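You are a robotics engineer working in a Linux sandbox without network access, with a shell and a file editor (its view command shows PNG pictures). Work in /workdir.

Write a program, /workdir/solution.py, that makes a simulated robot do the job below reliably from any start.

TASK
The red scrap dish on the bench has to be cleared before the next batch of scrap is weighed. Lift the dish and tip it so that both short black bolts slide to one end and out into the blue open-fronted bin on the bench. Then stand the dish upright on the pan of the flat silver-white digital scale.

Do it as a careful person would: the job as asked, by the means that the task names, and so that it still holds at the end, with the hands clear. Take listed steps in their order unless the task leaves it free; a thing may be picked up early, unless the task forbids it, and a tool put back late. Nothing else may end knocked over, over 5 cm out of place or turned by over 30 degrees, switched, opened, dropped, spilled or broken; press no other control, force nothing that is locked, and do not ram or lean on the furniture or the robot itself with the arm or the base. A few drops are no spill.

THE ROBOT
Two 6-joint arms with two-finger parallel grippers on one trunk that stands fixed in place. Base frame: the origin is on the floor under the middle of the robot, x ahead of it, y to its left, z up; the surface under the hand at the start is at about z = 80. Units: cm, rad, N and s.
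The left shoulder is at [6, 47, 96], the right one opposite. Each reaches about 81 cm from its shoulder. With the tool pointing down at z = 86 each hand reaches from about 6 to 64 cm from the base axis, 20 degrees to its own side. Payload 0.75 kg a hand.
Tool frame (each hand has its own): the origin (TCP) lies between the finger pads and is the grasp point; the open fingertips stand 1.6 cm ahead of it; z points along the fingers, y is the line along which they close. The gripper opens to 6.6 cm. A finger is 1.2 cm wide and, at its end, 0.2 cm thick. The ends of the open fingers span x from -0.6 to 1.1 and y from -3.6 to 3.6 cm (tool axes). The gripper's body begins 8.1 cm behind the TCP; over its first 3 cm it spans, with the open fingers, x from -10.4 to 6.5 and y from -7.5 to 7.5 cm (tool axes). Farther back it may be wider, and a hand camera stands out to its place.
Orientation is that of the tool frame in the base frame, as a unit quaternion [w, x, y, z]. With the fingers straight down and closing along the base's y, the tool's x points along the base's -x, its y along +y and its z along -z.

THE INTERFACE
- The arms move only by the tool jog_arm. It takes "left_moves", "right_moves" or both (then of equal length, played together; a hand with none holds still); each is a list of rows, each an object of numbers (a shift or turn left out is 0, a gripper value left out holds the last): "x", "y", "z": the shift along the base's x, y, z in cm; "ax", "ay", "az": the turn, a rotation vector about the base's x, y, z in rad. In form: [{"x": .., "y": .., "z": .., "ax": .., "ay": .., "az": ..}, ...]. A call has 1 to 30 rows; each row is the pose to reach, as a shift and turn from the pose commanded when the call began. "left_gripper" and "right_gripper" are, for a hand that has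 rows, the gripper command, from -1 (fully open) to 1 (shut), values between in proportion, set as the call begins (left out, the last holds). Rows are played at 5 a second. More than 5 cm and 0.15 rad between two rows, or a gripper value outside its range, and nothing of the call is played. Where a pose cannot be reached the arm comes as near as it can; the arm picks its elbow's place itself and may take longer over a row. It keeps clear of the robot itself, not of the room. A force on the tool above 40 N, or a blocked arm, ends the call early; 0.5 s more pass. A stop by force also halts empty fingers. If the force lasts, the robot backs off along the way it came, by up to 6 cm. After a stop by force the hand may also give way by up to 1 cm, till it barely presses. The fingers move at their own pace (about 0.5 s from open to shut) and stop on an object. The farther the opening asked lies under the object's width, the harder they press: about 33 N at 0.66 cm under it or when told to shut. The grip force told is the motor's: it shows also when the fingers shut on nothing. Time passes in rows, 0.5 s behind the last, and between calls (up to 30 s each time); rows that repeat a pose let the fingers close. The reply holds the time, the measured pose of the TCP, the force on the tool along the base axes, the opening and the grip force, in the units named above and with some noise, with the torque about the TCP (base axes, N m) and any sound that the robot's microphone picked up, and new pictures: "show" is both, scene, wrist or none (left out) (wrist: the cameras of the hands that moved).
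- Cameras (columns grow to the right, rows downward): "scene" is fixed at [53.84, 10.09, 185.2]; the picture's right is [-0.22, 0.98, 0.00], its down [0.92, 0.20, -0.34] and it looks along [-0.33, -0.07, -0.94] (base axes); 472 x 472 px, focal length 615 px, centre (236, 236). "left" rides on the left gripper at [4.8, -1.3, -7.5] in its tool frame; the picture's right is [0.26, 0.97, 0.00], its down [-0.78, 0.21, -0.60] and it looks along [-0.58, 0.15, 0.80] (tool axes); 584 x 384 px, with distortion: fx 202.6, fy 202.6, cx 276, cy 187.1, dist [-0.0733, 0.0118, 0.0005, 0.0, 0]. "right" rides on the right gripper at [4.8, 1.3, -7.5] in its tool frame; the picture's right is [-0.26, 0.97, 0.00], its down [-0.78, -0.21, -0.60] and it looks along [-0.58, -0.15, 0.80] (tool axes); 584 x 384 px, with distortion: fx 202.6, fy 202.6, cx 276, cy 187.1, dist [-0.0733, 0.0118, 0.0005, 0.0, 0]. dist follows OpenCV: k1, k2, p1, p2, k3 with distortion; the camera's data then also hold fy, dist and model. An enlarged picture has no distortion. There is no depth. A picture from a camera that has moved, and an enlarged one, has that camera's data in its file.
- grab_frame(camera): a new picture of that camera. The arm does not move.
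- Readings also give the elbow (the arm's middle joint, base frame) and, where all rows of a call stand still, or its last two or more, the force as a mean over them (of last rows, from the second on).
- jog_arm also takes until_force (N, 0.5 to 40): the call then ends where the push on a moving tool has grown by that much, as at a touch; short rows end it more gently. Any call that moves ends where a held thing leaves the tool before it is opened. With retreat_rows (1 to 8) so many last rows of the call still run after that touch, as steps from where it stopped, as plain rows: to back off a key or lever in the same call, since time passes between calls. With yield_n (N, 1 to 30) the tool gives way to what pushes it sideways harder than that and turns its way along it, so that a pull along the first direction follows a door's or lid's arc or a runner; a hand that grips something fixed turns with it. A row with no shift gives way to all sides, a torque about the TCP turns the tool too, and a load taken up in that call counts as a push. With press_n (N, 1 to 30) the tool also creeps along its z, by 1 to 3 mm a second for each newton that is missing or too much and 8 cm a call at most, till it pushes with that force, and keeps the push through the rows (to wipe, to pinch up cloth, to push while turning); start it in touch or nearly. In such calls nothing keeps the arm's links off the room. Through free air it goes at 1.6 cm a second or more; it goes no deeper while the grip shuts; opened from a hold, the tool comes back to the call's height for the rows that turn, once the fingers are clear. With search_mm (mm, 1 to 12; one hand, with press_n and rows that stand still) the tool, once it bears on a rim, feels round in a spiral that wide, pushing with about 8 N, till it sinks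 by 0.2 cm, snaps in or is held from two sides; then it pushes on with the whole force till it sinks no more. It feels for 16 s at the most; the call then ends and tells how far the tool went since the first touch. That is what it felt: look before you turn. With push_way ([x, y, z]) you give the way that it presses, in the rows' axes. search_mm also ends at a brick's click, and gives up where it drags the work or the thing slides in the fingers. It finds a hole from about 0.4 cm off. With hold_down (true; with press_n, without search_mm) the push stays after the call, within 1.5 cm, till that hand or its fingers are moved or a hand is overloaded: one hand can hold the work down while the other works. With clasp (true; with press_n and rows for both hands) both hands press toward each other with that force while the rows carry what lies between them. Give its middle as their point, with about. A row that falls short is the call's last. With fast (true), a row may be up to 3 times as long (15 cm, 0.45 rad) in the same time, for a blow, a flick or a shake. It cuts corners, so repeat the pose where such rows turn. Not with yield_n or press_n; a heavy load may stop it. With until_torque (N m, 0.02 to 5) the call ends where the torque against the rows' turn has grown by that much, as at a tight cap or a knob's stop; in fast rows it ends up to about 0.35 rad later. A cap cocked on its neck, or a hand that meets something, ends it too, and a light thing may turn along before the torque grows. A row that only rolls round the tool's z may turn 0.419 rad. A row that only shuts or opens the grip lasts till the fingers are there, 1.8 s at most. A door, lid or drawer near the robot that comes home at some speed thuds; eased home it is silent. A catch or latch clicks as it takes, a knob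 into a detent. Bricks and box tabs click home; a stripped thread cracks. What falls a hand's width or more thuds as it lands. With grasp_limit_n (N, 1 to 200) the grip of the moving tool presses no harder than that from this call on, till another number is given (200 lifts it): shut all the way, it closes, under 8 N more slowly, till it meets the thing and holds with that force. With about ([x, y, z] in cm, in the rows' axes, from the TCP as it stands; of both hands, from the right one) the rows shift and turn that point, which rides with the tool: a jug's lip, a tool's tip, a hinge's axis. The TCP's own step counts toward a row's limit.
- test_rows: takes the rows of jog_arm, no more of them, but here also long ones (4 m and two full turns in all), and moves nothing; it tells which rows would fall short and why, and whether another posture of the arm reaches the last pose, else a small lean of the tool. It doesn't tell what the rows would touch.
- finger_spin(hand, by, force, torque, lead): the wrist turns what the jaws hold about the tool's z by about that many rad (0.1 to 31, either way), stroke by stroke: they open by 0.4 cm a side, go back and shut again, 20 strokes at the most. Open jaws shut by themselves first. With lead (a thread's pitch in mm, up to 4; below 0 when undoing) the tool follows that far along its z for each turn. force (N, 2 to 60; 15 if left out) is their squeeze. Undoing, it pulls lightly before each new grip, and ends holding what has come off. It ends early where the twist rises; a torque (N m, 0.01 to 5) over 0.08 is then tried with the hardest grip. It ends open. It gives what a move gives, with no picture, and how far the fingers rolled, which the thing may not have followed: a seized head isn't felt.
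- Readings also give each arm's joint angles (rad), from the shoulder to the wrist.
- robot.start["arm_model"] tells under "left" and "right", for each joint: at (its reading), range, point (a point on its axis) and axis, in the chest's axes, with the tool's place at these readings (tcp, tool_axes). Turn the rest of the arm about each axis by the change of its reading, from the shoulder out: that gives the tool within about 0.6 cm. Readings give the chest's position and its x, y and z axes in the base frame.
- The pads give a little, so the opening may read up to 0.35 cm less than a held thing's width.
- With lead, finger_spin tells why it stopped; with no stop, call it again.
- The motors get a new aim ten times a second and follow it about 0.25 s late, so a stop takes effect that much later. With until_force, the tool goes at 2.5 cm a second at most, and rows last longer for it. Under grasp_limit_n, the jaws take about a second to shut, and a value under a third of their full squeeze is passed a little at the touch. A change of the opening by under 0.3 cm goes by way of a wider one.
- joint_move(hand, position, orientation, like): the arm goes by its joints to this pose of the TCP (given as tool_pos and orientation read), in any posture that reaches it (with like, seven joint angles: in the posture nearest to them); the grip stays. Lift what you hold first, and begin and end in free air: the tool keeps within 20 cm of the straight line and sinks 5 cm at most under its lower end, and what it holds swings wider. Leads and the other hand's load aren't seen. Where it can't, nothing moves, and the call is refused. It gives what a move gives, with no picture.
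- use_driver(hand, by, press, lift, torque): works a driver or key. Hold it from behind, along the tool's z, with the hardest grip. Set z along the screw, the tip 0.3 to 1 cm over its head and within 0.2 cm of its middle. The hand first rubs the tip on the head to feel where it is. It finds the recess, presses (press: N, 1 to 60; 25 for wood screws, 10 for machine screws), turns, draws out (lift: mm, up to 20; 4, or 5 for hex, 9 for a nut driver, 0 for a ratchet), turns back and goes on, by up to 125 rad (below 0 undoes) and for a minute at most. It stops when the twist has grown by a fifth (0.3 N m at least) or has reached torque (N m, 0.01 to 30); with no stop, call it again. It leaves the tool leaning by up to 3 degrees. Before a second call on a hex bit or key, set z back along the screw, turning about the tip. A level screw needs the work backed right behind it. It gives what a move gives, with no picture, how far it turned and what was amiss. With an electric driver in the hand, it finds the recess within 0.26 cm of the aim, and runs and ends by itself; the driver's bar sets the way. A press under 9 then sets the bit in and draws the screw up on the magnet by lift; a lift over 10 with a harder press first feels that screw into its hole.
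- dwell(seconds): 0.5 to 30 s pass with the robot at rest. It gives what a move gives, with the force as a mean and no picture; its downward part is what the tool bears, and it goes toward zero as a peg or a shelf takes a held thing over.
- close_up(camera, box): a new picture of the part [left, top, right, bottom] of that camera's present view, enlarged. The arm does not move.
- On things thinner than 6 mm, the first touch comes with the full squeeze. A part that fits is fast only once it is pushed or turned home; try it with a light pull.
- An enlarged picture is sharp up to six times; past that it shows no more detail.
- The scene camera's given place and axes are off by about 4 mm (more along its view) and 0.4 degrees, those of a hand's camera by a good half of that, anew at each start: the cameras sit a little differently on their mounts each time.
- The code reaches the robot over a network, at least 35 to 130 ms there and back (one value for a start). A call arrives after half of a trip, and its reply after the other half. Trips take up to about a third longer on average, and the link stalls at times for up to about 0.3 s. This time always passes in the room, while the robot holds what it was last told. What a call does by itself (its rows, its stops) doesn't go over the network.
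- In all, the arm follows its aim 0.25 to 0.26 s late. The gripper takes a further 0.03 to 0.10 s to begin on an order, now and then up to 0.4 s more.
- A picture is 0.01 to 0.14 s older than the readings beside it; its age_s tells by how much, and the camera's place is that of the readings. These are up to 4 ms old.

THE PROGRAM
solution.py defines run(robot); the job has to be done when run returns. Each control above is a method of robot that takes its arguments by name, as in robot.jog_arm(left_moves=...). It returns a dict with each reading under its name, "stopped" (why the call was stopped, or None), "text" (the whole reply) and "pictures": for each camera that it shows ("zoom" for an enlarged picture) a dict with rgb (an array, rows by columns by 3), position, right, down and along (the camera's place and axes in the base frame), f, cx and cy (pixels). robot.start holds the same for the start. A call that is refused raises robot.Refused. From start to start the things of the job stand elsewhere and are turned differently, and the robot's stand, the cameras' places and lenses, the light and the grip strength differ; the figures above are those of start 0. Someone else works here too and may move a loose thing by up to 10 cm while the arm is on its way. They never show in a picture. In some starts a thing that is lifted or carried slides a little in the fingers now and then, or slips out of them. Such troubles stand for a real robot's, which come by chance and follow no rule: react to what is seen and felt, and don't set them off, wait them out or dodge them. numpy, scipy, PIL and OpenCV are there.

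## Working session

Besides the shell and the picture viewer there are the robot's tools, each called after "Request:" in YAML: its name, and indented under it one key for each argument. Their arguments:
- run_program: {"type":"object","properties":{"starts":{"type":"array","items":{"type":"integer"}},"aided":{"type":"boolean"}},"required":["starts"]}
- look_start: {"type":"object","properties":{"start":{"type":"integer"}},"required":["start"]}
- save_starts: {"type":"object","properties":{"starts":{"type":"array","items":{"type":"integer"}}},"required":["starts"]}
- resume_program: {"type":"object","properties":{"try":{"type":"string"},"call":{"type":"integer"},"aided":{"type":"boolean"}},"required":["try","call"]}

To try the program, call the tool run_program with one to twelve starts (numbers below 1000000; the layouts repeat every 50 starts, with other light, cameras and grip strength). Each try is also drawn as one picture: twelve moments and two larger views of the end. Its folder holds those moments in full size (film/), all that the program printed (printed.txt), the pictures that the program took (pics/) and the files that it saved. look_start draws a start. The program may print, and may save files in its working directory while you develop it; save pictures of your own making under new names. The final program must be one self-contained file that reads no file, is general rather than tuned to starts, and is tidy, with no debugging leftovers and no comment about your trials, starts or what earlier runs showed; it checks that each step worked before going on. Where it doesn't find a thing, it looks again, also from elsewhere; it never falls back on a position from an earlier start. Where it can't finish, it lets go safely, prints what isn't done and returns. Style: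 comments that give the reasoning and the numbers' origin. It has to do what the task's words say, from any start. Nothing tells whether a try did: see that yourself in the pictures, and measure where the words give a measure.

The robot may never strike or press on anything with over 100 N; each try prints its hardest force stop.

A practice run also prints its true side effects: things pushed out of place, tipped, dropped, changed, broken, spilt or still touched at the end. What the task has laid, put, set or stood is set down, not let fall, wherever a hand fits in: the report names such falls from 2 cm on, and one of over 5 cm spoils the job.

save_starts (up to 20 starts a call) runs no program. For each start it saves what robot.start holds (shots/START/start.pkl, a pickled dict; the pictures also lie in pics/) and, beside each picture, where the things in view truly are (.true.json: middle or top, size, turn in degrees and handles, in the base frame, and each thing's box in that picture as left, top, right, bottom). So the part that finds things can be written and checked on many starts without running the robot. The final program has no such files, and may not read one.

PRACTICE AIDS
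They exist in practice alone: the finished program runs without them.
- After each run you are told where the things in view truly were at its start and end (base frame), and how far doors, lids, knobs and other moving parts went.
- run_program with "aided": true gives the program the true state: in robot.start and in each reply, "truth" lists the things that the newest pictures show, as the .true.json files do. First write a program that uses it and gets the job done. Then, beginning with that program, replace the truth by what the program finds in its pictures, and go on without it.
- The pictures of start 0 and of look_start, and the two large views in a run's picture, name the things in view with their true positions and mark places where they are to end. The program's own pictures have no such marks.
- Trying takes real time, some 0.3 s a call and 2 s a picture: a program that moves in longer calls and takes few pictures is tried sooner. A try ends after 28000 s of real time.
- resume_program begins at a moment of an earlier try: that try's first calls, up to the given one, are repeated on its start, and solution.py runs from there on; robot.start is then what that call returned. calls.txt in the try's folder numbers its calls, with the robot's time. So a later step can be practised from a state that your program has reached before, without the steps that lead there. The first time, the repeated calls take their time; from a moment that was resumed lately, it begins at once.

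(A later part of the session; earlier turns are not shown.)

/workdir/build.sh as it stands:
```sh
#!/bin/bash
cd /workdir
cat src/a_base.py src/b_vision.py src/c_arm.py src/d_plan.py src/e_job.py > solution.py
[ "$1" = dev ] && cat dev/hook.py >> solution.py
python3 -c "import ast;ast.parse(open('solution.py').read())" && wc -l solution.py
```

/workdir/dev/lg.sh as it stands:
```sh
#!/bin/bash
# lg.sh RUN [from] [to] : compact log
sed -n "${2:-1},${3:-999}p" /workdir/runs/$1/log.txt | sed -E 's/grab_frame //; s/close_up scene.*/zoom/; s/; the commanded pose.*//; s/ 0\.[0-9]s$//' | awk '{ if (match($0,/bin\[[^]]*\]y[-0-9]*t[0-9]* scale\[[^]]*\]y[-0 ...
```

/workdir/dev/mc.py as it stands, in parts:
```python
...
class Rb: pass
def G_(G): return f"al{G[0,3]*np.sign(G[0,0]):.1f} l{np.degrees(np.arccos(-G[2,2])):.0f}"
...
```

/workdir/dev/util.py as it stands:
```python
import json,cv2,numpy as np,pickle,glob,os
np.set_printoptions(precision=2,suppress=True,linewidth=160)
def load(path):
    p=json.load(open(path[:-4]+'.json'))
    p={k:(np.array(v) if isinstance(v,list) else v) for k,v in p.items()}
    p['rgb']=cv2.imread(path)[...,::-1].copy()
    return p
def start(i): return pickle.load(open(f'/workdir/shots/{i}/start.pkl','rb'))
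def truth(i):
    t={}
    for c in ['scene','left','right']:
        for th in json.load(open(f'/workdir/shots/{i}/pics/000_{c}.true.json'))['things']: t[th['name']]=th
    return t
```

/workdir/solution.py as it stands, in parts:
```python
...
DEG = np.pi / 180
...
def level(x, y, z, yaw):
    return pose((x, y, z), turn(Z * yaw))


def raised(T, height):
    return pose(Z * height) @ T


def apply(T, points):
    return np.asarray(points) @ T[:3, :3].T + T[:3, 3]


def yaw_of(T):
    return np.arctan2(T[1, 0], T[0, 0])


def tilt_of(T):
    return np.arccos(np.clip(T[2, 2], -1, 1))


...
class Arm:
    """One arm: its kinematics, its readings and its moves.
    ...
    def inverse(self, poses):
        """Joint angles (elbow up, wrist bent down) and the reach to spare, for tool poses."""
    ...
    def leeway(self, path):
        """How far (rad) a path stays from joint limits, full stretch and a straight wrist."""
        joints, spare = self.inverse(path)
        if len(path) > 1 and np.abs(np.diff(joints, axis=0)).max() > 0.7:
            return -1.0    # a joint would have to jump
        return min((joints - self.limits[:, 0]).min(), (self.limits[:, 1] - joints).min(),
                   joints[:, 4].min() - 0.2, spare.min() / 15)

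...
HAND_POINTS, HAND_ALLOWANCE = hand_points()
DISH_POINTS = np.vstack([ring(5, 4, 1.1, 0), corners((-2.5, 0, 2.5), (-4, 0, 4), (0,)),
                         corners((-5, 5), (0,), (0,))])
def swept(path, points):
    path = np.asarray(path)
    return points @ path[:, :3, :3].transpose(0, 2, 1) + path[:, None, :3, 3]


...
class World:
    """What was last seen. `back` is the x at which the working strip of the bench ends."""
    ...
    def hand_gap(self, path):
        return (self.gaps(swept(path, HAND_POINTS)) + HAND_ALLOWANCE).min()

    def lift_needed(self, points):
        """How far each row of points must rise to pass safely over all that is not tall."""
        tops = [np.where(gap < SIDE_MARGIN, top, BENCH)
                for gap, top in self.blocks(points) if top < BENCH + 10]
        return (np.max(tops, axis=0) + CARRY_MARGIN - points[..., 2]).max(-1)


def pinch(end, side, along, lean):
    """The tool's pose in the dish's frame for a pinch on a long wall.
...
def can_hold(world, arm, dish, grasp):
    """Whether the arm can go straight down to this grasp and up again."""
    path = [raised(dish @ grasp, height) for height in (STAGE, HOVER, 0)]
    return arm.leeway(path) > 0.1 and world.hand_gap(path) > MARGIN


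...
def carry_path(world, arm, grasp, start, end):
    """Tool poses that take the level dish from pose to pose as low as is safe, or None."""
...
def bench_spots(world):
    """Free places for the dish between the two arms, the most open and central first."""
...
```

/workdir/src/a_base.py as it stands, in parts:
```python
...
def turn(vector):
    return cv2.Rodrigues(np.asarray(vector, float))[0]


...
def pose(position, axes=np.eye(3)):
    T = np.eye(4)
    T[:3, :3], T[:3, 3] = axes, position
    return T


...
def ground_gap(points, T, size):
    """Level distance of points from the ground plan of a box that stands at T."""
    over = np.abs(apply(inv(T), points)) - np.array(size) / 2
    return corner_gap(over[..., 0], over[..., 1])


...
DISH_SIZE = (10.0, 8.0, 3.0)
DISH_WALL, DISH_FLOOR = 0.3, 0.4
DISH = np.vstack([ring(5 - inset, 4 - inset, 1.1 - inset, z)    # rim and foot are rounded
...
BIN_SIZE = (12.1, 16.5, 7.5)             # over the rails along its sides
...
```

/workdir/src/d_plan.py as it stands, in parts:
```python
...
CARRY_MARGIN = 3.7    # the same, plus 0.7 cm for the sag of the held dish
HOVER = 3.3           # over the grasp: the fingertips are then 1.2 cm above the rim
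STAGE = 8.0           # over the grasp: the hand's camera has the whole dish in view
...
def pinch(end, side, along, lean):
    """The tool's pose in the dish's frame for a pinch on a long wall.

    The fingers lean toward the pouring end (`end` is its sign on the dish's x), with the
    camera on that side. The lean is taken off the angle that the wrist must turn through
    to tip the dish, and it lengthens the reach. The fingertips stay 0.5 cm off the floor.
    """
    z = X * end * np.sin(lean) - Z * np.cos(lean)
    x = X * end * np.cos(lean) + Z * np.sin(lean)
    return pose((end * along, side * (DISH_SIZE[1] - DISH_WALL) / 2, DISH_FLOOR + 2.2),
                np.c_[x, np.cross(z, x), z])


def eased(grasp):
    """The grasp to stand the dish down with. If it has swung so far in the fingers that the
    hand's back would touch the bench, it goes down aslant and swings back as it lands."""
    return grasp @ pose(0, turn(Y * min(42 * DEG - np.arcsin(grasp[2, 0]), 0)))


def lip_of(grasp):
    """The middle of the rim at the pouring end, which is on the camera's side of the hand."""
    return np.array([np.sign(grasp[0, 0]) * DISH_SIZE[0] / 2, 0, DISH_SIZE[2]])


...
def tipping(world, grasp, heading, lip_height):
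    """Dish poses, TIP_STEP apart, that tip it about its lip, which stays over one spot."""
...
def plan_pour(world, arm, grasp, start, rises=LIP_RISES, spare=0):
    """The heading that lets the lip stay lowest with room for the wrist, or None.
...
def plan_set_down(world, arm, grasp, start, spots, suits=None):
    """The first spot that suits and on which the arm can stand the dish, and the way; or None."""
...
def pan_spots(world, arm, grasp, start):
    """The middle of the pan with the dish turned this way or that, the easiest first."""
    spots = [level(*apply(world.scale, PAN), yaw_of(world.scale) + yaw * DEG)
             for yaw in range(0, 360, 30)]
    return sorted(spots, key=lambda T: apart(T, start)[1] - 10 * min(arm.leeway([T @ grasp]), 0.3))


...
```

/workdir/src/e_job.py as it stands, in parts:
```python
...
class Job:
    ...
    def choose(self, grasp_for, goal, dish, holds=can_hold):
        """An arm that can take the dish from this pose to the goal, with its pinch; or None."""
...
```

Request:
run_program:
  starts: [112,113,114,115,116,117,118,119,153,152]
  aided: true

```text
start 112: the program ran to its end; ended at 86 s after 64 calls; force stops 0; side effects: none; picture: runs/017_start112/film.png
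truly, at the start (base frame, cm): scrap dish middle [35.0, 5.0, 81.5], turned -90.0 degrees; reject bin middle [41.9, 33.8, 83.7], turned 163.0 degrees; short reject bolt middle [35.0, 6.5, 81.6], turned -90.0 degrees; short reject bolt middle [35.0, 3.5, 81.6], turned -90.0 degrees; digital scale pan top [37.8, -17.0, 81.8], turned -90.0 degrees; digital scale middle [36.0, -17.0, 80.9], turned -90.0 degrees; digital scale tare button middle [27.4, -22.5, 81.9], slid to -0.0 (shut 0.0, open 0.2); flange bolt middle [54.5, 20.5, 82.6], turned -90.0 degrees; flange bolt middle [54.5, 16.0, 82.6], turned -67.0 degrees; flange bolt middle [54.5, 11.5, 82.6], turned -44.0 degrees; direction switch middle [61.4, 44.0, 107.5], slid to 0.0 (shut 0.0, open 1.2); left nest clamp middle [60.5, -6.9, 88.2], turned to 0.0 degrees (shut 0.0, open 100.0); alignment pin middle [54.5, 0.0, 82.7], turned -70.0 degrees; flange bolt middle [58.0, 20.5, 82.6], turned -21.0 degrees; flange bolt middle [58.0, 16.0, 82.6], turned 2.0 degrees; battery pack middle [62.0, 47.0, 111.9], turned -90.0 degrees
truly, at the end (base frame, cm): scrap dish middle [43.0, 37.2, 83.7], turned -105.0 degrees; reject bin middle [41.5, 33.9, 83.7], turned 165.0 degrees; short reject bolt middle [35.8, 28.4, 81.7], turned -55.0 degrees; short reject bolt middle [44.2, 27.6, 81.4], turned 155.0 degrees; digital scale pan top [37.8, -17.0, 81.8], turned -90.0 degrees; digital scale tare button middle [27.4, -22.5, 81.9], slid to -0.0 (shut 0.0, open 0.2); digital scale middle [36.0, -17.0, 80.9], turned -90.0 degrees
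truly, parts that move: digital scale tare button slides from 0 (shut) to 2 (open) mm: -0 at the start, -0 to -0 on the way, -0 at the end; direction switch slides from 0 (shut) to 12 (open) mm: 0 at the start, 0 to 0 on the way, 0 at the end; left nest clamp turns from 0 (shut) to 100 (open) degrees: 0 at the start, 0 to 0 on the way, 0 at the end; test bolt turns from 0 (shut) to 790 (open) degrees: 0 at the start, 0 to 0 on the way, 0 at the end; pallet switch turns from 0 (shut) to 90 (open) degrees: 0 at the start, 0 to 0 on the way, 0 at the end; nutrunner trigger slides from 0 (shut) to 6 (open) mm: -0 at the start, -0 to -0 on the way, -0 at the end
Setback: no place for the dish is within reach.
Setback: no place for the dish is within reach.
Setback: no place for the dish is within reach.
Setback: no place for the dish is within reach.
Setback: no place for the dish is within reach.
Setback: no place for the dish is within reach.
Setback: no place for the dish is within reach.
Setback: no place for the dish is within reach.
Setback: no place for the dish is within reach.
Setback: no place for the dish is within reach.
Setback: no place for the dish is within reach.
Setback: no place for the dish is within reach.
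Setback: no place for the dish is within reach.
Setback: no place for the dish is within reach.
Setback: no place for the dish is within reach.
Not done: only 0 of the 2 bolts were seen in the bin; the dish does not stand on the scale.

start 113: the program ran to its end; ended at 128 s after 114 calls; force stops 0; side effects: none; picture: runs/017_start113/film.png
truly, at the start (base frame, cm): scrap dish middle [35.0, 0.0, 81.5], turned -90.0 degrees; reject bin middle [29.3, 31.4, 83.7], turned -13.0 degrees; short reject bolt middle [35.0, 1.5, 81.6], turned -90.0 degrees; short reject bolt middle [35.0, -1.5, 81.6], turned -90.0 degrees; digital scale pan top [37.8, -22.0, 81.8], turned -90.0 degrees; digital scale middle [36.0, -22.0, 80.9], turned -90.0 degrees; digital scale tare button middle [27.4, -27.5, 81.9], slid to -0.0 (shut 0.0, open 0.2); flange bolt middle [54.5, 11.0, 82.6], turned -67.0 degrees; flange bolt middle [54.5, 15.5, 82.6], turned -90.0 degrees; flange bolt middle [54.5, 6.5, 82.6], turned -44.0 degrees; left nest clamp middle [60.5, -11.9, 88.2], turned to 0.0 degrees (shut 0.0, open 100.0); alignment pin middle [54.5, -5.0, 82.7], turned -70.0 degrees; alignment pin middle [54.5, -1.5, 82.7], turned -90.0 degrees; flange bolt middle [58.0, 11.0, 82.6], turned 2.0 degrees; flange bolt middle [58.0, 15.5, 82.6], turned -21.0 degrees; flange bolt middle [58.0, 6.5, 82.6], turned 25.0 degrees
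truly, at the end (base frame, cm): scrap dish middle [38.0, -22.2, 83.3], turned -95.0 degrees; reject bin middle [29.3, 31.5, 83.7], turned -13.0 degrees; short reject bolt middle [31.5, 34.4, 81.2], turned 121.0 degrees; short reject bolt middle [25.2, 27.9, 81.4], turned 73.0 degrees; digital scale pan top [37.8, -22.0, 81.8], turned -90.0 degrees; digital scale tare button middle [27.4, -27.5, 81.9], slid to -0.0 (shut 0.0, open 0.2); digital scale middle [36.0, -22.0, 80.9], turned -90.0 degrees
truly, parts that move: digital scale tare button slides from 0 (shut) to 2 (open) mm: -0 at the start, -0 to -0 on the way, -0 at the end; left nest clamp turns from 0 (shut) to 100 (open) degrees: 0 at the start, 0 to 0 on the way, 0 at the end; test bolt turns from 0 (shut) to 790 (open) degrees: 0 at the start, 0 to 0 on the way, 0 at the end; direction switch slides from 0 (shut) to 12 (open) mm: 0 at the start, 0 to 0 on the way, 0 at the end
Done: both bolts are in the bin and the dish stands on the scale.

start 114: the program ran to its end; ended at 153 s after 135 calls; force stops 0; side effects: none; picture: runs/017_start114/film.png
truly, at the start (base frame, cm): scrap dish middle [40.0, 5.0, 81.5], turned -90.0 degrees; reject bin middle [38.4, 31.0, 83.7], turned 145.0 degrees; short reject bolt middle [40.0, 6.5, 81.6], turned -90.0 degrees; short reject bolt middle [40.0, 3.5, 81.6], turned -90.0 degrees; digital scale pan top [42.8, -17.0, 81.8], turned -90.0 degrees; digital scale tare button middle [32.4, -22.5, 81.9], slid to -0.0 (shut 0.0, open 0.2); digital scale middle [41.0, -17.0, 80.9], turned -90.0 degrees; flange bolt middle [59.5, 20.5, 82.6], turned -90.0 degrees; flange bolt middle [59.5, 16.0, 82.6], turned -67.0 degrees; direction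 switch middle [66.4, 44.0, 107.5], slid to 0.0 (shut 0.0, open 1.2); flange bolt middle [59.5, 11.5, 82.6], turned -44.0 degrees
truly, at the end (base frame, cm): scrap dish middle [43.0, -17.2, 83.3], turned -91.0 degrees; reject bin middle [38.3, 31.1, 83.7], turned 144.0 degrees; short reject bolt middle [35.0, 33.6, 81.2], turned -23.0 degrees; short reject bolt middle [32.9, 28.3, 81.2], turned 82.0 degrees; digital scale pan top [42.8, -17.0, 81.8], turned -90.0 degrees; digital scale tare button middle [32.4, -22.5, 81.9], slid to -0.0 (shut 0.0, open 0.2); digital scale middle [41.0, -17.0, 80.9], turned -90.0 degrees
truly, parts that move: digital scale tare button slides from 0 (shut) to 2 (open) mm: -0 at the start, -0 to -0 on the way, -0 at the end; direction switch slides from 0 (shut) to 12 (open) mm: 0 at the start, 0 to 0 on the way, 0 at the end; left nest clamp turns from 0 (shut) to 100 (open) degrees: 0 at the start, 0 to 0 on the way, 0 at the end; test bolt turns from 0 (shut) to 790 (open) degrees: 0 at the start, 0 to 0 on the way, 0 at the end; scanner trigger slides from 0 (shut) to 4 (open) mm: -0 at the start, -0 to -0 on the way, -0 at the end
Setback: the dish has slid too far to be tipped.
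Done: both bolts are in the bin and the dish stands on the scale.

start 115: the program ran to its end; ended at 159 s after 143 calls; force stops 0; side effects: none; picture: runs/017_start115/film.png
truly, at the start (base frame, cm): scrap dish middle [35.0, -5.0, 81.5], turned -90.0 degrees; reject bin middle [38.4, 21.5, 83.7], turned 156.0 degrees; short reject bolt middle [35.0, -3.5, 81.6], turned -90.0 degrees; short reject bolt middle [35.0, -6.5, 81.6], turned -90.0 degrees; digital scale pan top [37.8, -27.0, 81.8], turned -90.0 degrees; digital scale middle [36.0, -27.0, 80.9], turned -90.0 degrees; digital scale tare button middle [27.4, -32.5, 81.9], slid to -0.0 (shut 0.0, open 0.2); left nest clamp middle [60.5, -16.9, 88.2], turned to 0.0 degrees (shut 0.0, open 100.0); alignment pin middle [54.5, -10.0, 82.7], turned -70.0 degrees; flange bolt middle [54.5, 10.5, 82.6], turned -90.0 degrees; flange bolt middle [54.5, 6.0, 82.6], turned -67.0 degrees; alignment pin middle [54.5, -6.5, 82.7], turned -90.0 degrees; direction switch middle [61.4, 34.0, 107.5], slid to 0.0 (shut 0.0, open 1.2); flange bolt middle [54.5, 1.5, 82.6], turned -44.0 degrees; flange bolt middle [58.0, 10.5, 82.6], turned -21.0 degrees; battery pack middle [62.0, 37.0, 111.9], turned -90.0 degrees
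truly, at the end (base frame, cm): scrap dish middle [38.0, -26.9, 83.3], turned -91.0 degrees; reject bin middle [38.4, 21.5, 83.7], turned 157.0 degrees; short reject bolt middle [39.4, 15.2, 81.2], turned -72.0 degrees; short reject bolt middle [44.1, 23.7, 81.2], turned -4.0 degrees; digital scale pan top [37.8, -27.0, 81.8], turned -90.0 degrees; digital scale tare button middle [27.4, -32.5, 81.9], slid to -0.0 (shut 0.0, open 0.2); digital scale middle [36.0, -27.0, 80.9], turned -90.0 degrees
truly, parts that move: digital scale tare button slides from 0 (shut) to 2 (open) mm: -0 at the start, -0 to -0 on the way, -0 at the end; left nest clamp turns from 0 (shut) to 100 (open) degrees: 0 at the start, 0 to 0 on the way, 0 at the end; direction switch slides from 0 (shut) to 12 (open) mm: 0 at the start, 0 to 0 on the way, 0 at the end; test bolt turns from 0 (shut) to 790 (open) degrees: 0 at the start, 0 to 0 on the way, 0 at the end; nutrunner trigger slides from 0 (shut) to 6 (open) mm: -0 at the start, -0 to -0 on the way, -0 at the end
Setback: the dish has slid too far to be tipped.
Done: both bolts are in the bin and the dish stands on the scale.

start 116: the program ran to its end; ended at 109 s after 93 calls; force stops 0; side effects: none; picture: runs/017_start116/film.png
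truly, at the start (base frame, cm): scrap dish middle [35.0, 0.0, 81.5], turned -90.0 degrees; reject bin middle [39.7, 29.7, 83.7], turned 129.0 degrees; short reject bolt middle [35.0, 1.5, 81.6], turned -90.0 degrees; short reject bolt middle [35.0, -1.5, 81.6], turned -90.0 degrees; digital scale pan top [37.8, -22.0, 81.8], turned -90.0 degrees; digital scale middle [36.0, -22.0, 80.9], turned -90.0 degrees; digital scale tare button middle [27.4, -27.5, 81.9], slid to -0.0 (shut 0.0, open 0.2); flange bolt middle [54.5, 11.0, 82.6], turned -67.0 degrees; flange bolt middle [54.5, 15.5, 82.6], turned -90.0 degrees; left nest clamp middle [60.5, -11.9, 88.2], turned to 0.0 degrees (shut 0.0, open 100.0); flange bolt middle [54.5, 6.5, 82.6], turned -44.0 degrees; alignment pin middle [54.5, -5.0, 82.7], turned -70.0 degrees; alignment pin middle [54.5, -1.5, 82.7], turned -90.0 degrees; flange bolt middle [58.0, 11.0, 82.6], turned 2.0 degrees; flange bolt middle [58.0, 15.5, 82.6], turned -21.0 degrees; flange bolt middle [58.0, 6.5, 82.6], turned 25.0 degrees
truly, at the end (base frame, cm): scrap dish middle [38.1, -21.6, 83.3], turned -90.0 degrees; reject bin middle [39.7, 29.7, 83.7], turned 129.0 degrees; short reject bolt middle [40.6, 29.4, 81.7], turned -123.0 degrees; short reject bolt middle [35.3, 24.5, 81.2], turned -59.0 degrees; digital scale pan top [37.8, -22.0, 81.8], turned -90.0 degrees; digital scale tare button middle [27.4, -27.5, 81.9], slid to -0.0 (shut 0.0, open 0.2); digital scale middle [36.0, -22.0, 80.9], turned -90.0 degrees
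truly, parts that move: digital scale tare button slides from 0 (shut) to 2 (open) mm: -0 at the start, -0 to -0 on the way, -0 at the end; left nest clamp turns from 0 (shut) to 100 (open) degrees: 0 at the start, 0 to 0 on the way, 0 at the end; test bolt turns from 0 (shut) to 790 (open) degrees: 0 at the start, 0 to 0 on the way, 0 at the end; direction switch slides from 0 (shut) to 12 (open) mm: 0 at the start, 0 to 0 on the way, 0 at the end; scanner trigger slides from 0 (shut) to 4 (open) mm: -0 at the start, -0 to -0 on the way, -0 at the end
Done: both bolts are in the bin and the dish stands on the scale.

start 117: the program ran to its end; ended at 108 s after 93 calls; force stops 0; side effects: none; picture: runs/017_start117/film.png
truly, at the start (base frame, cm): scrap dish middle [35.0, 0.0, 81.5], turned -90.0 degrees; reject bin middle [38.8, 23.1, 83.7], turned 173.0 degrees; short reject bolt middle [35.0, 1.5, 81.6], turned -90.0 degrees; short reject bolt middle [35.0, -1.5, 81.6], turned -90.0 degrees; digital scale pan top [37.8, -22.0, 81.8], turned -90.0 degrees; digital scale middle [36.0, -22.0, 80.9], turned -90.0 degrees; digital scale tare button middle [27.4, -27.5, 81.9], slid to -0.0 (shut 0.0, open 0.2); flange bolt middle [54.5, 11.0, 82.6], turned -67.0 degrees; flange bolt middle [54.5, 15.5, 82.6], turned -90.0 degrees; flange bolt middle [54.5, 6.5, 82.6], turned -44.0 degrees; left nest clamp middle [60.5, -11.9, 88.2], turned to 0.0 degrees (shut 0.0, open 100.0); alignment pin middle [54.5, -5.0, 82.7], turned -70.0 degrees; alignment pin middle [54.5, -1.5, 82.7], turned -90.0 degrees; flange bolt middle [58.0, 11.0, 82.6], turned 2.0 degrees; flange bolt middle [58.0, 15.5, 82.6], turned -21.0 degrees; flange bolt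 middle [58.0, 6.5, 82.6], turned 25.0 degrees
truly, at the end (base frame, cm): scrap dish middle [37.6, -22.0, 83.3], turned -92.0 degrees; reject bin middle [38.8, 23.0, 83.7], turned 173.0 degrees; short reject bolt middle [35.3, 27.7, 81.2], turned -113.0 degrees; short reject bolt middle [34.2, 20.0, 81.7], turned -50.0 degrees; digital scale pan top [37.8, -22.0, 81.8], turned -90.0 degrees; digital scale tare button middle [27.4, -27.5, 81.9], slid to -0.0 (shut 0.0, open 0.2); digital scale middle [36.0, -22.0, 80.9], turned -90.0 degrees
truly, parts that move: digital scale tare button slides from 0 (shut) to 2 (open) mm: -0 at the start, -0 to -0 on the way, -0 at the end; left nest clamp turns from 0 (shut) to 100 (open) degrees: 0 at the start, 0 to 0 on the way, 0 at the end; test bolt turns from 0 (shut) to 790 (open) degrees: 0 at the start, 0 to 0 on the way, 0 at the end; right bench drawer slides from 0 (shut) to 330 (open) mm: 0 at the start, 0 to 0 on the way, 0 at the end
Done: both bolts are in the bin and the dish stands on the scale.

start 118: the program ran to its end; ended at 144 s after 124 calls; force stops 0; side effects: none; picture: runs/017_start118/film.png
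truly, at the start (base frame, cm): scrap dish middle [40.0, 5.0, 81.5], turned -90.0 degrees; reject bin middle [46.1, 24.1, 83.7], turned 166.0 degrees; short reject bolt middle [40.0, 6.5, 81.6], turned -90.0 degrees; short reject bolt middle [40.0, 3.5, 81.6], turned -90.0 degrees; digital scale pan top [42.8, -17.0, 81.8], turned -90.0 degrees; digital scale tare button middle [32.4, -22.5, 81.9], slid to -0.0 (shut 0.0, open 0.2); digital scale middle [41.0, -17.0, 80.9], turned -90.0 degrees; alignment pin middle [59.5, 0.0, 82.7], turned -70.0 degrees; left nest clamp middle [65.5, -7.0, 88.2], turned to 0.0 degrees (shut 0.0, open 100.0); flange bolt middle [59.5, 11.5, 82.6], turned -44.0 degrees; flange bolt middle [59.5, 16.0, 82.6], turned -67.0 degrees; alignment pin middle [59.5, 3.5, 82.7], turned -90.0 degrees
truly, at the end (base frame, cm): scrap dish middle [42.5, -16.7, 83.3], turned -88.0 degrees; reject bin middle [46.1, 24.1, 83.7], turned 166.0 degrees; short reject bolt middle [43.3, 21.0, 81.2], turned 79.0 degrees; short reject bolt middle [43.9, 29.2, 81.2], turned -107.0 degrees; digital scale pan top [42.8, -17.0, 81.8], turned -90.0 degrees; digital scale tare button middle [32.4, -22.5, 81.9], slid to -0.0 (shut 0.0, open 0.2); digital scale middle [41.0, -17.0, 80.9], turned -90.0 degrees
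truly, parts that move: digital scale tare button slides from 0 (shut) to 2 (open) mm: -0 at the start, -0 to -0 on the way, -0 at the end; left nest clamp turns from 0 (shut) to 100 (open) degrees: 0 at the start, 0 to 0 on the way, 0 at the end; test bolt turns from 0 (shut) to 790 (open) degrees: 0 at the start, 0 to 0 on the way, 0 at the end; right bench drawer slides from 0 (shut) to 330 (open) mm: 0 at the start, 0 to 0 on the way, 0 at the end
Done: both bolts are in the bin and the dish stands on the scale.

start 119: the program ran to its end; ended at 196 s after 164 calls; force stops 0; side effects: none; picture: runs/017_start119/film.png
truly, at the start (base frame, cm): scrap dish middle [35.0, 0.0, 81.5], turned -90.0 degrees; reject bin middle [42.9, 15.7, 83.7], turned 3.0 degrees; short reject bolt middle [35.0, 1.5, 81.6], turned -90.0 degrees; short reject bolt middle [35.0, -1.5, 81.6], turned -90.0 degrees; digital scale pan top [37.8, -22.0, 81.8], turned -90.0 degrees; digital scale middle [36.0, -22.0, 80.9], turned -90.0 degrees; digital scale tare button middle [27.4, -27.5, 81.9], slid to -0.0 (shut 0.0, open 0.2); flange bolt middle [54.5, 11.0, 82.6], turned -67.0 degrees; flange bolt middle [54.5, 15.5, 82.6], turned -90.0 degrees; flange bolt middle [54.5, 6.5, 82.6], turned -44.0 degrees; left nest clamp middle [60.5, -11.9, 88.2], turned to 0.0 degrees (shut 0.0, open 100.0); alignment pin middle [54.5, -5.0, 82.7], turned -70.0 degrees; alignment pin middle [54.5, -1.5, 82.7], turned -90.0 degrees; flange bolt middle [58.0, 11.0, 82.6], turned 2.0 degrees; flange bolt middle [58.0, 15.5, 82.6], turned -21.0 degrees; flange bolt middle [58.0, 6.5, 82.6], turned 25.0 degrees
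truly, at the end (base frame, cm): scrap dish middle [38.1, -21.7, 83.3], turned -90.0 degrees; reject bin middle [41.0, 23.7, 83.7], turned 4.0 degrees; short reject bolt middle [37.0, 20.6, 81.2], turned -9.0 degrees; short reject bolt middle [44.1, 22.4, 81.4], turned -13.0 degrees; digital scale pan top [37.8, -22.0, 81.8], turned -90.0 degrees; digital scale tare button middle [27.4, -27.5, 81.9], slid to -0.0 (shut 0.0, open 0.2); digital scale middle [36.0, -22.0, 80.9], turned -90.0 degrees
truly, parts that move: digital scale tare button slides from 0 (shut) to 2 (open) mm: -0 at the start, -0 to -0 on the way, -0 at the end; left nest clamp turns from 0 (shut) to 100 (open) degrees: 0 at the start, 0 to 0 on the way, 0 at the end; test bolt turns from 0 (shut) to 790 (open) degrees: 0 at the start, 0 to 0 on the way, 0 at the end; right bench drawer slides from 0 (shut) to 330 (open) mm: 0 at the start, 0 to 0 on the way, 0 at the end
Setback: the dish has slid too far to be tipped.
Done: both bolts are in the bin and the dish stands on the scale.

start 153: the program ran to its end; ended at 109 s after 96 calls; force stops 0; side effects: none; picture: runs/017_start153/film.png
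truly, at the start (base frame, cm): scrap dish middle [35.0, 0.0, 81.5], turned -90.0 degrees; reject bin middle [38.8, 20.0, 83.7], turned 61.0 degrees; short reject bolt middle [35.0, 1.5, 81.6], turned -90.0 degrees; short reject bolt middle [35.0, -1.5, 81.6], turned -90.0 degrees; digital scale pan top [37.8, -22.0, 81.8], turned -90.0 degrees; digital scale middle [36.0, -22.0, 80.9], turned -90.0 degrees; digital scale tare button middle [27.4, -27.5, 81.9], slid to -0.0 (shut 0.0, open 0.2); flange bolt middle [54.5, 11.0, 82.6], turned -67.0 degrees; flange bolt middle [54.5, 15.5, 82.6], turned -90.0 degrees; flange bolt middle [54.5, 6.5, 82.6], turned -44.0 degrees; left nest clamp middle [60.5, -11.9, 88.2], turned to 0.0 degrees (shut 0.0, open 100.0); flange bolt middle [58.0, 11.0, 82.6], turned 2.0 degrees; alignment pin middle [54.5, -5.0, 82.7], turned -70.0 degrees; flange bolt middle [58.0, 15.5, 82.6], turned -21.0 degrees; flange bolt middle [58.0, 6.5, 82.6], turned 25.0 degrees; alignment pin middle [54.5, -1.5, 82.7], turned -90.0 degrees
truly, at the end (base frame, cm): scrap dish middle [37.6, -21.5, 83.3], turned -90.0 degrees; reject bin middle [38.8, 20.0, 83.7], turned 61.0 degrees; short reject bolt middle [36.0, 20.0, 81.2], turned -77.0 degrees; short reject bolt middle [43.3, 18.9, 81.4], turned 35.0 degrees; digital scale pan top [37.8, -22.0, 81.8], turned -90.0 degrees; digital scale tare button middle [27.4, -27.5, 81.9], slid to -0.0 (shut 0.0, open 0.2); digital scale middle [36.0, -22.0, 80.9], turned -90.0 degrees
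truly, parts that move: digital scale tare button slides from 0 (shut) to 2 (open) mm: -0 at the start, -0 to -0 on the way, -0 at the end; left nest clamp turns from 0 (shut) to 100 (open) degrees: 0 at the start, 0 to 0 on the way, 0 at the end; test bolt turns from 0 (shut) to 790 (open) degrees: 0 at the start, 0 to 0 on the way, 0 at the end; right bench drawer slides from 0 (shut) to 330 (open) mm: 0 at the start, 0 to 0 on the way, 0 at the end
Done: both bolts are in the bin and the dish stands on the scale.

start 152: the program ran to its end; ended at 110 s after 96 calls; force stops 0; side effects: none; picture: runs/017_start152/film.png
truly, at the start (base frame, cm): scrap dish middle [40.0, 0.0, 81.5], turned -90.0 degrees; reject bin middle [37.4, 22.4, 83.7], turned 133.0 degrees; short reject bolt middle [40.0, 1.5, 81.6], turned -90.0 degrees; short reject bolt middle [40.0, -1.5, 81.6], turned -90.0 degrees; digital scale pan top [42.8, -22.0, 81.8], turned -90.0 degrees; digital scale tare button middle [32.4, -27.5, 81.9], slid to -0.0 (shut 0.0, open 0.2); digital scale middle [41.0, -22.0, 80.9], turned -90.0 degrees; flange bolt middle [59.5, 11.0, 82.6], turned -67.0 degrees; flange bolt middle [59.5, 15.5, 82.6], turned -90.0 degrees; flange bolt middle [59.5, 6.5, 82.6], turned -44.0 degrees
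truly, at the end (base frame, cm): scrap dish middle [42.8, -21.7, 83.3], turned -89.0 degrees; reject bin middle [37.4, 22.4, 83.7], turned 133.0 degrees; short reject bolt middle [40.2, 19.4, 81.2], turned -72.0 degrees; short reject bolt middle [35.6, 24.3, 81.7], turned -43.0 degrees; digital scale pan top [42.8, -22.0, 81.8], turned -90.0 degrees; digital scale tare button middle [32.4, -27.5, 81.9], slid to -0.0 (shut 0.0, open 0.2); digital scale middle [41.0, -22.0, 80.9], turned -90.0 degrees
truly, parts that move: digital scale tare button slides from 0 (shut) to 2 (open) mm: -0 at the start, -0 to -0 on the way, -0 at the end; left nest clamp turns from 0 (shut) to 100 (open) degrees: 0 at the start, 0 to 0 on the way, 0 at the end; test bolt turns from 0 (shut) to 790 (open) degrees: 0 at the start, 0 to 0 on the way, 0 at the end
Done: both bolts are in the bin and the dish stands on the scale.
```

```bash
cd /workdir && W=190 dev/lg.sh 017_start112 | sed -n 24,66p | grep -v zoom; echo; grep -o "^ *[0-9]* grab_frame.*bin\[[^]]*\]y[-0-9]*\|^> .*\|bin_moved.*\|!!!.*\|track bin.*" runs/017_start119/log.txt | sed 's/grab_frame//; s/, /,/g' | cut -c1-190 | awk '!/left dish|right dish/ || 1' | uniq -f2 | sed -n 1,40p
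```

```text
 13 l 5 t 20.1 [31.35,6.68,82.04] F [-1.6,0.1,5.0] q [0.8,0.53,1.74] w 0.18 33.3  
 14 l 5 t 21.8 [30.86,7.3,84.03] F [-2.7,2.2,-10.9] q [0.67,0.62,1.89] w 0.18 32.7  
 15 left dish[34.7,5.6,83.2]y-90t3  b[[34.0,5.7,83.1],[33.8,2.9,83.1]]
 = track dish [34.5,5.5,81.3]y88t4 1.00
 = measure_hold [1.7,3.8,2.5] lean -29 roll -0 twist 0
 = take [1.5,3.8,2.6] lean -30 roll -0 twist 0
 16 scene dish[34.7,5.6,83.3]y-90t3  b[[34.1,5.0,83.1],[33.8,2.7,83.1]]
 = track bin [42.0,33.1,80.0]y163t0 0.98
 = bin_moved False
 17 l 19 t 27.0 [40.09,40.27,94.07] F [-16.1,-1.5,-2.6] q [0.47,1.35,1.01] w 0.18 32.6  
> tip left
 18 left dish[43.3,37.8,93.2]y-108t1  b[[42.1,36.1,93.0],[41.4,34.5,92.9]]
 = track dish [43.1,37.6,91.6]y71t2 1.00
 = measure_hold [1.6,3.8,2.3] lean -29 roll -1 twist 1
 19 scene dish[43.3,37.8,93.2]y-108t1  b[[42.0,35.9,93.0],[41.3,34.4,92.8]]
 = track bin [42.0,33.4,80.0]y163t0 0.99
 = bin_moved False
 = track dish [43.2,37.3,91.5]y72t1 1.00
 = true_offset [0.1,-0.3,-0.2] seen in bin [0.1,0.8,14.4]
 21 l 16 t 31.8 [39.25,36.65,97.37] F [2.9,0.0,4.8] q [-0.69,1.4,2.08] w 0.18 33.4  
LIP tilt 70 69 true [-0.2,1.6,11.3] read [-0.3,1.2,11.5] aim [-0.3,1.0,10.9] axis [1.0,-0.06,-0.01] bolts [[-0.1,-0.8,12.9],[0.3,-0.4,11.7]]
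 22 left dish[42.7,35.1,95.5]y-105t69  b[[42.2,34.5,92.9],[41.7,34.3,91.7]]
 = track dish [43.5,36.9,95.2]y67t70 0.98
 = measure_hold [1.4,4.0,2.3] lean -29 roll -4 twist 1
 23 scene dish[42.7,35.2,95.5]y-106t69 
 = track bin [41.9,33.3,80.0]y163t0 1.00
 = bin_moved False
 = track dish [43.1,35.6,95.0]y73t69 1.00
 = true_offset [-0.4,-1.4,-0.0] seen in bin [-0.1,2.0,11.5]
 25 l 11 t 35.5 [38.69,36.44,95.84] F [-0.8,2.7,3.4] q [-0.96,1.52,2.33] w 0.18 33.3  
LIP tilt 90 89 true [0.1,-0.0,9.1] read [-0.1,-0.6,9.4] aim [-0.3,-0.5,9.1] axis [1.0,-0.06,-0.0] bolts [[0.3,-1.8,11.3],[0.7,-1.9,10.1]]
 26 scene dish[42.3,35.3,94.1]y-53t89  b[[42.1,35.6,91.3],[41.8,35.8,90.1]]
 = track bin [41.9,33.3,80.0]y163t0 1.00
 = bin_moved False
 = track dish [42.8,36.1,93.6]y122t88 1.00
 = true_offset [-0.6,-1.1,-0.8] seen in bin [0.4,0.1,8.7]
 28 l 16 t 39.9 [37.67,32.6,94.99] F [-7.8,12.1,4.4] q [-1.21,1.95,2.5] w 0.18 32.7  ['heard: thud']
LIP tilt 125 124 true [0.0,-0.3,8.7] read [-0.3,-0.5,9.3] aim [-0.7,-0.1,9.1] axis [1.0,-0.06,0.02] bolts [[4.2,6.8,1.7],[-4.3,5.5,1.4]]
 30 l 24 t 47.2 [40.04,40.46,95.55] F [-15.7,-1.4,-3.5] q [0.46,1.39,1.02] w 0.18 32.9  
 31 left dish[43.3,37.8,94.7]y-108t1  b[[35.9,28.5,81.7],[44.4,27.3,81.4]]

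> round
    3  scene dish[35.0,0.0,81.5]y-90t0 bin[42.9,15.7,83.7]y3
> take right
    6  right dish[35.0,0.0,81.5]y-90t0 bin[42.9,15.7,83.7]y3
    15  right dish[34.6,-0.6,83.1]y-91t2 bin[42.9,15.7,83.7]y3
> stand right
    17  right dish[32.3,-2.1,85.8]y-29t4 bin[42.9,15.7,83.7]y3
track bin [42.7,15.6,80.0]y3t0 1.00 0.1s
bin_moved False 0.1s
> lower right
> round
    36  scene dish[33.2,-1.5,81.5]y-28t0 bin[42.9,15.7,83.7]y3
> take left
    40  left dish[33.2,-1.5,81.5]y-28t0 bin[41.0,23.7,83.7]y4
    49  left dish[32.7,-0.7,83.0]y-28t2 bin[41.0,23.7,83.7]y4
    50  scene dish[32.8,-0.7,83.0]y-28t2 bin[41.0,23.7,83.7]y4
track bin [40.9,23.6,80.0]y3t0 1.00 0.1s
bin_moved True 0.1s
> tip left
    52  left dish[40.0,19.4,92.0]y93t8 bin[41.0,23.7,83.7]y4
track bin [40.9,23.5,80.0]y3t0 1.00 0.1s
bin_moved False 0.1s
    56  left dish[41.1,21.4,95.6]y111t72 bin[41.0,23.7,83.7]y4
!!! the dish has slid too far to be tipped
> round
> stand left
    59  left dish[31.9,2.6,85.2]y65t9 bin[41.0,23.7,83.7]y4
track bin [40.9,23.6,79.9]y3t0 1.00 0.1s
bin_moved False 0.1s
> lower left
    72  scene dish[32.6,2.2,81.5]y64t0 bin[41.0,23.7,83.7]y4
> take left
    75  left dish[32.6,2.2,81.5]y64t0 bin[41.0,23.7,83.7]y4
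    82  left dish[32.6,2.3,81.5]y64t0 bin[41.0,23.7,83.7]y4
    85  left dish[32.2,3.0,83.4]y64t2 bin[41.0,23.7,83.7]y4
track bin [40.9,23.6,79.9]y3t0 1.00 0.1s
bin_moved False 0.1s
> tip left
    88  left dish[39.8,19.3,91.7]y95t8 bin[41.0,23.7,83.7]y4
track bin [40.9,23.5,80.0]y3t0 1.00 0.1s
```

```bash
cd /workdir && W=190 dev/lg.sh 017_start112 | sed -n 67,72p; cat > dev/t29.py <<'EOF'
import sys; sys.path[:0]=['/workdir','/workdir/dev']
from util import *
import solution as S
from solution import *
class R: pass
r=R(); r.start=start(12)
arm=Arm(r,'left')
w=World(bin=level(42.0,33.1,80,163*DEG),scale=level(36,-17.5,80,-90*DEG)); w.back=47
J=pickle.load(open('/workdir/runs/017_start112/jogs.pkl','rb'))
e=[j for j in J if abs(j['tool'][2,3]-95.55)<.02][0]
tool=e['tool']; print(arm.leeway([tool]),arm.inverse([tool]),arm.limits.T)
g=pinch(-1,1,-1.6,29*DEG); g[2,3]=2.3
d=tool@inv(g); print(d[:3,3],np.degrees(yaw_of(d)),np.degrees(tilt_of(d)))
for h in (0,-1,-2,-3):
    lv=level(*d[:3,3]+Z*h,yaw_of(d)); print('lev',arm.leeway([lv@g]),arm.inverse([lv@g]),w.hand_gap([lv@g]), w.lift_needed(swept([level(*d[:2,3],80,yaw_of(d))],np.vstack([DISH_POINTS,apply(g,HAND_POINTS)]))))
for s in bench_spots(w)[:6]:
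    print(s[:3,3],np.degrees(yaw_of(s)),can_hold(w,arm,s,g),carry_path(w,arm,g,d,raised(s,3.7)) is not None)
EOF
python3 dev/t29.py
```

```text
 = track dish [43.1,37.8,93.2]y70t4 1.00
 = measure_hold [1.5,3.9,2.1] lean -29 roll -3 twist 2
 = bolts_in_dish []
> stand left
!!! no place for the dish is within reach
> round
0.8066572023740883 (array([[-0.06,  0.13,  1.85,  0.46,  1.39,  1.02]]), array([19.56])) [[-3.05 -1.82  0.03 -3.05 -1.83 -3.05]
 [ 3.05  1.22  3.11  3.05  2.2   3.05]]
[43.14 37.67 93.25] 70.1578779769191 0.7393125529005163
lev 0.7971412288430502 (array([[-0.07,  0.13,  1.85,  0.47,  1.4 ,  1.02]]), array([19.46])) 7.35485082493598 [11.7]
lev 0.8253348156611369 (array([[-0.07,  0.15,  1.86,  0.47,  1.37,  1.  ]]), array([19.86])) 6.35485082493598 [11.7]
lev 0.8533945583625429 (array([[-0.07,  0.16,  1.88,  0.47,  1.35,  0.99]]), array([20.25])) 5.35485082493598 [11.7]
lev 0.8813033156674 (array([[-0.07,  0.18,  1.9 ,  0.48,  1.32,  0.98]]), array([20.61])) 4.35485082493598 [11.7]
[35.  4. 80.] 90.0 True True
[35.  4. 80.] -90.00000000000001 False False
[33.  4. 80.] 90.0 True True
[33.  4. 80.] -90.00000000000001 False False
[35.  2. 80.] 90.0 True True
[33.  2. 80.] 90.0 True True
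```

```bash
cd /workdir && cat >> dev/t29.py <<'EOF'
g=pinch(-1,1,-1.5,29*DEG); g[:3,3]=(1.5,3.9,2.08)
for roll in (0,3,-3):
    g2=g.copy(); g2[:3,:3]=turn(X*roll*DEG)@g[:3,:3]; s=bench_spots(w)[0]
    print(roll,w.hand_gap([s@g2]),can_hold(w,arm,s,g2))
EOF
python3 dev/t29.py | tail -3
python3 - <<'EOF'
p='/workdir/src/d_plan.py'; s=open(p).read()
old=s[s.index("def eased(grasp):"):s.index("def lip_of(grasp):")]
new='''def eased(grasp):
    """The grasp to stand the dish down with. If it has swung so far in the fingers that the
    hand's back would touch the bench, it goes down aslant and swings back as it lands."""
    grasp = grasp @ pose(0, turn(Y * min(42 * DEG - np.arcsin(grasp[2, 0]), 0)))
    # However deep the pinch looks, the dish's floor keeps the fingertips off the bench.
    return raised(grasp, max(PINCH_HEIGHT - grasp[2, 3], 0))


'''
s=s.replace(old,new)
s=s.replace("DISH_FLOOR + 2.2),","PINCH_HEIGHT),").replace(" The fingertips stay 0.5 cm off the floor.","")
s=s.replace("HOVER = 3.3 ","PINCH_HEIGHT = 2.6    # of the TCP in the dish: the fingertips stay 0.5 cm off its floor\nHOVER = 3.3 ")
open(p,'w').write(s)
EOF
cd /workdir; sed -i 's/^DISH_WALL, DISH_FLOOR = 0.3, 0.4/DISH_WALL = 0.3/' src/a_base.py; grep -n DISH_FLOOR src/*.py; ./build.sh dev
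cat > dev/mc2.py <<'EOF'
"""set-down planning with a disturbed pinch, from the lift, the pour and the pan"""
import sys; sys.path[:0]=['/workdir','/workdir/dev']
from mc import *
def two(seed):
    rng=np.random.default_rng(seed); rb=Rb();rb.start=start(seed%20);j=J(rb)
    dx,dy=rng.choice([35,40]),rng.choice([-5,0,5]); scale=level(dx+1,dy-22,80,-90*DEG); d=level(dx,dy,80,90*DEG)
    while True:
        B=level(rng.uniform(max(29,dx-6),dx+8),rng.uniform(15,35),80,rng.uniform(-np.pi,np.pi))
        if ground_gap(apply(d,DISH_POINTS),B,BIN_SIZE).min()>2.5: break
    w=j.world=World(d,B,scale,dx+12); j.bolts=list(apply(d,[[1.5,0,1.6],[-1.5,0,1.6]]))
    out=[]; n=0
    c=j.choose(grasp_for_pouring,B,d); tools=[]
    if c:
        arm,g=c; p=plan_pour(w,arm,g,d); tools+=[('lift',arm,g,raised(d@g,2)),('pour',arm,g,raised(p.tipping[0]@g,1))]
    c=j.choose(grasp_for_weighing,scale,d)
    if c:
        arm,g=c; sp=plan_set_down(w,arm,g,d,pan_spots(w,arm,g,d))[0]; tools+=[('lift2',arm,g,raised(d@g,2)),('pan',arm,g,raised(sp@g,2.5))]
    for name,arm,g,tool in tools:
        for k in range(4):
            sw=rng.uniform(-25,25)
            G=g@pose(0,turn(Y*sw*DEG)); G[:3,3]+=(rng.uniform(-.8,.8),rng.uniform(-.4,.4),rng.uniform(-.6,1.2))
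            G[:3,:3]=turn(X*rng.uniform(-8,8)*DEG+Z*rng.uniform(-4,4)*DEG)@G[:3,:3]
            T=tool@pose(rng.normal(0,.5,3),turn(rng.normal(0,.03,3))); n+=1
            if plan_set_down(w,arm,G,T@inv(G),bench_spots(w)) is None:
                out.append(f'{seed} {name} {arm.side} {G_(g)} swing {sw:.0f} lean {np.degrees(np.arcsin(G[2,0])):.0f} z {G[2,3]:.1f} holds {sum(can_hold(w,arm,s,eased(G)) for s in bench_spots(w))}')
    return n,out
if __name__=='__main__':
    from multiprocessing import Pool
    N=0
    with Pool(2) as P:
        for n,o in P.imap(two,range(int(sys.argv[1]),int(sys.argv[1])+int(sys.argv[2]))):
            N+=n
            for l in o: print(l,flush=True)
    print(N)
EOF
OMP_NUM_THREADS=1 OPENBLAS_NUM_THREADS=1 timeout 560 python3 dev/mc2.py 0 40
```

```text
0 1.3897226964291605 True
3 1.3187688239887194 True
-3 1.3187688239887194 True
1421 solution.py
5 pour left al-1.5 l10 swing 25 lean 34 z 2.3 holds 41
25 lift left al-1.5 l30 swing -25 lean 5 z 3.4 holds 89
25 lift left al-1.5 l30 swing -24 lean 7 z 3.1 holds 86
29 lift left al-1.5 l30 swing -17 lean 13 z 3.7 holds 219
33 pour left al-1.5 l30 swing 16 lean 45 z 3.6 holds 97
37 pour left al0.0 l30 swing 24 lean 53 z 3.1 holds 11
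39 lift left al-1.5 l10 swing -16 lean -6 z 2.7 holds 41
39 pour left al-1.5 l10 swing 22 lean 31 z 3.0 holds 37
640
```

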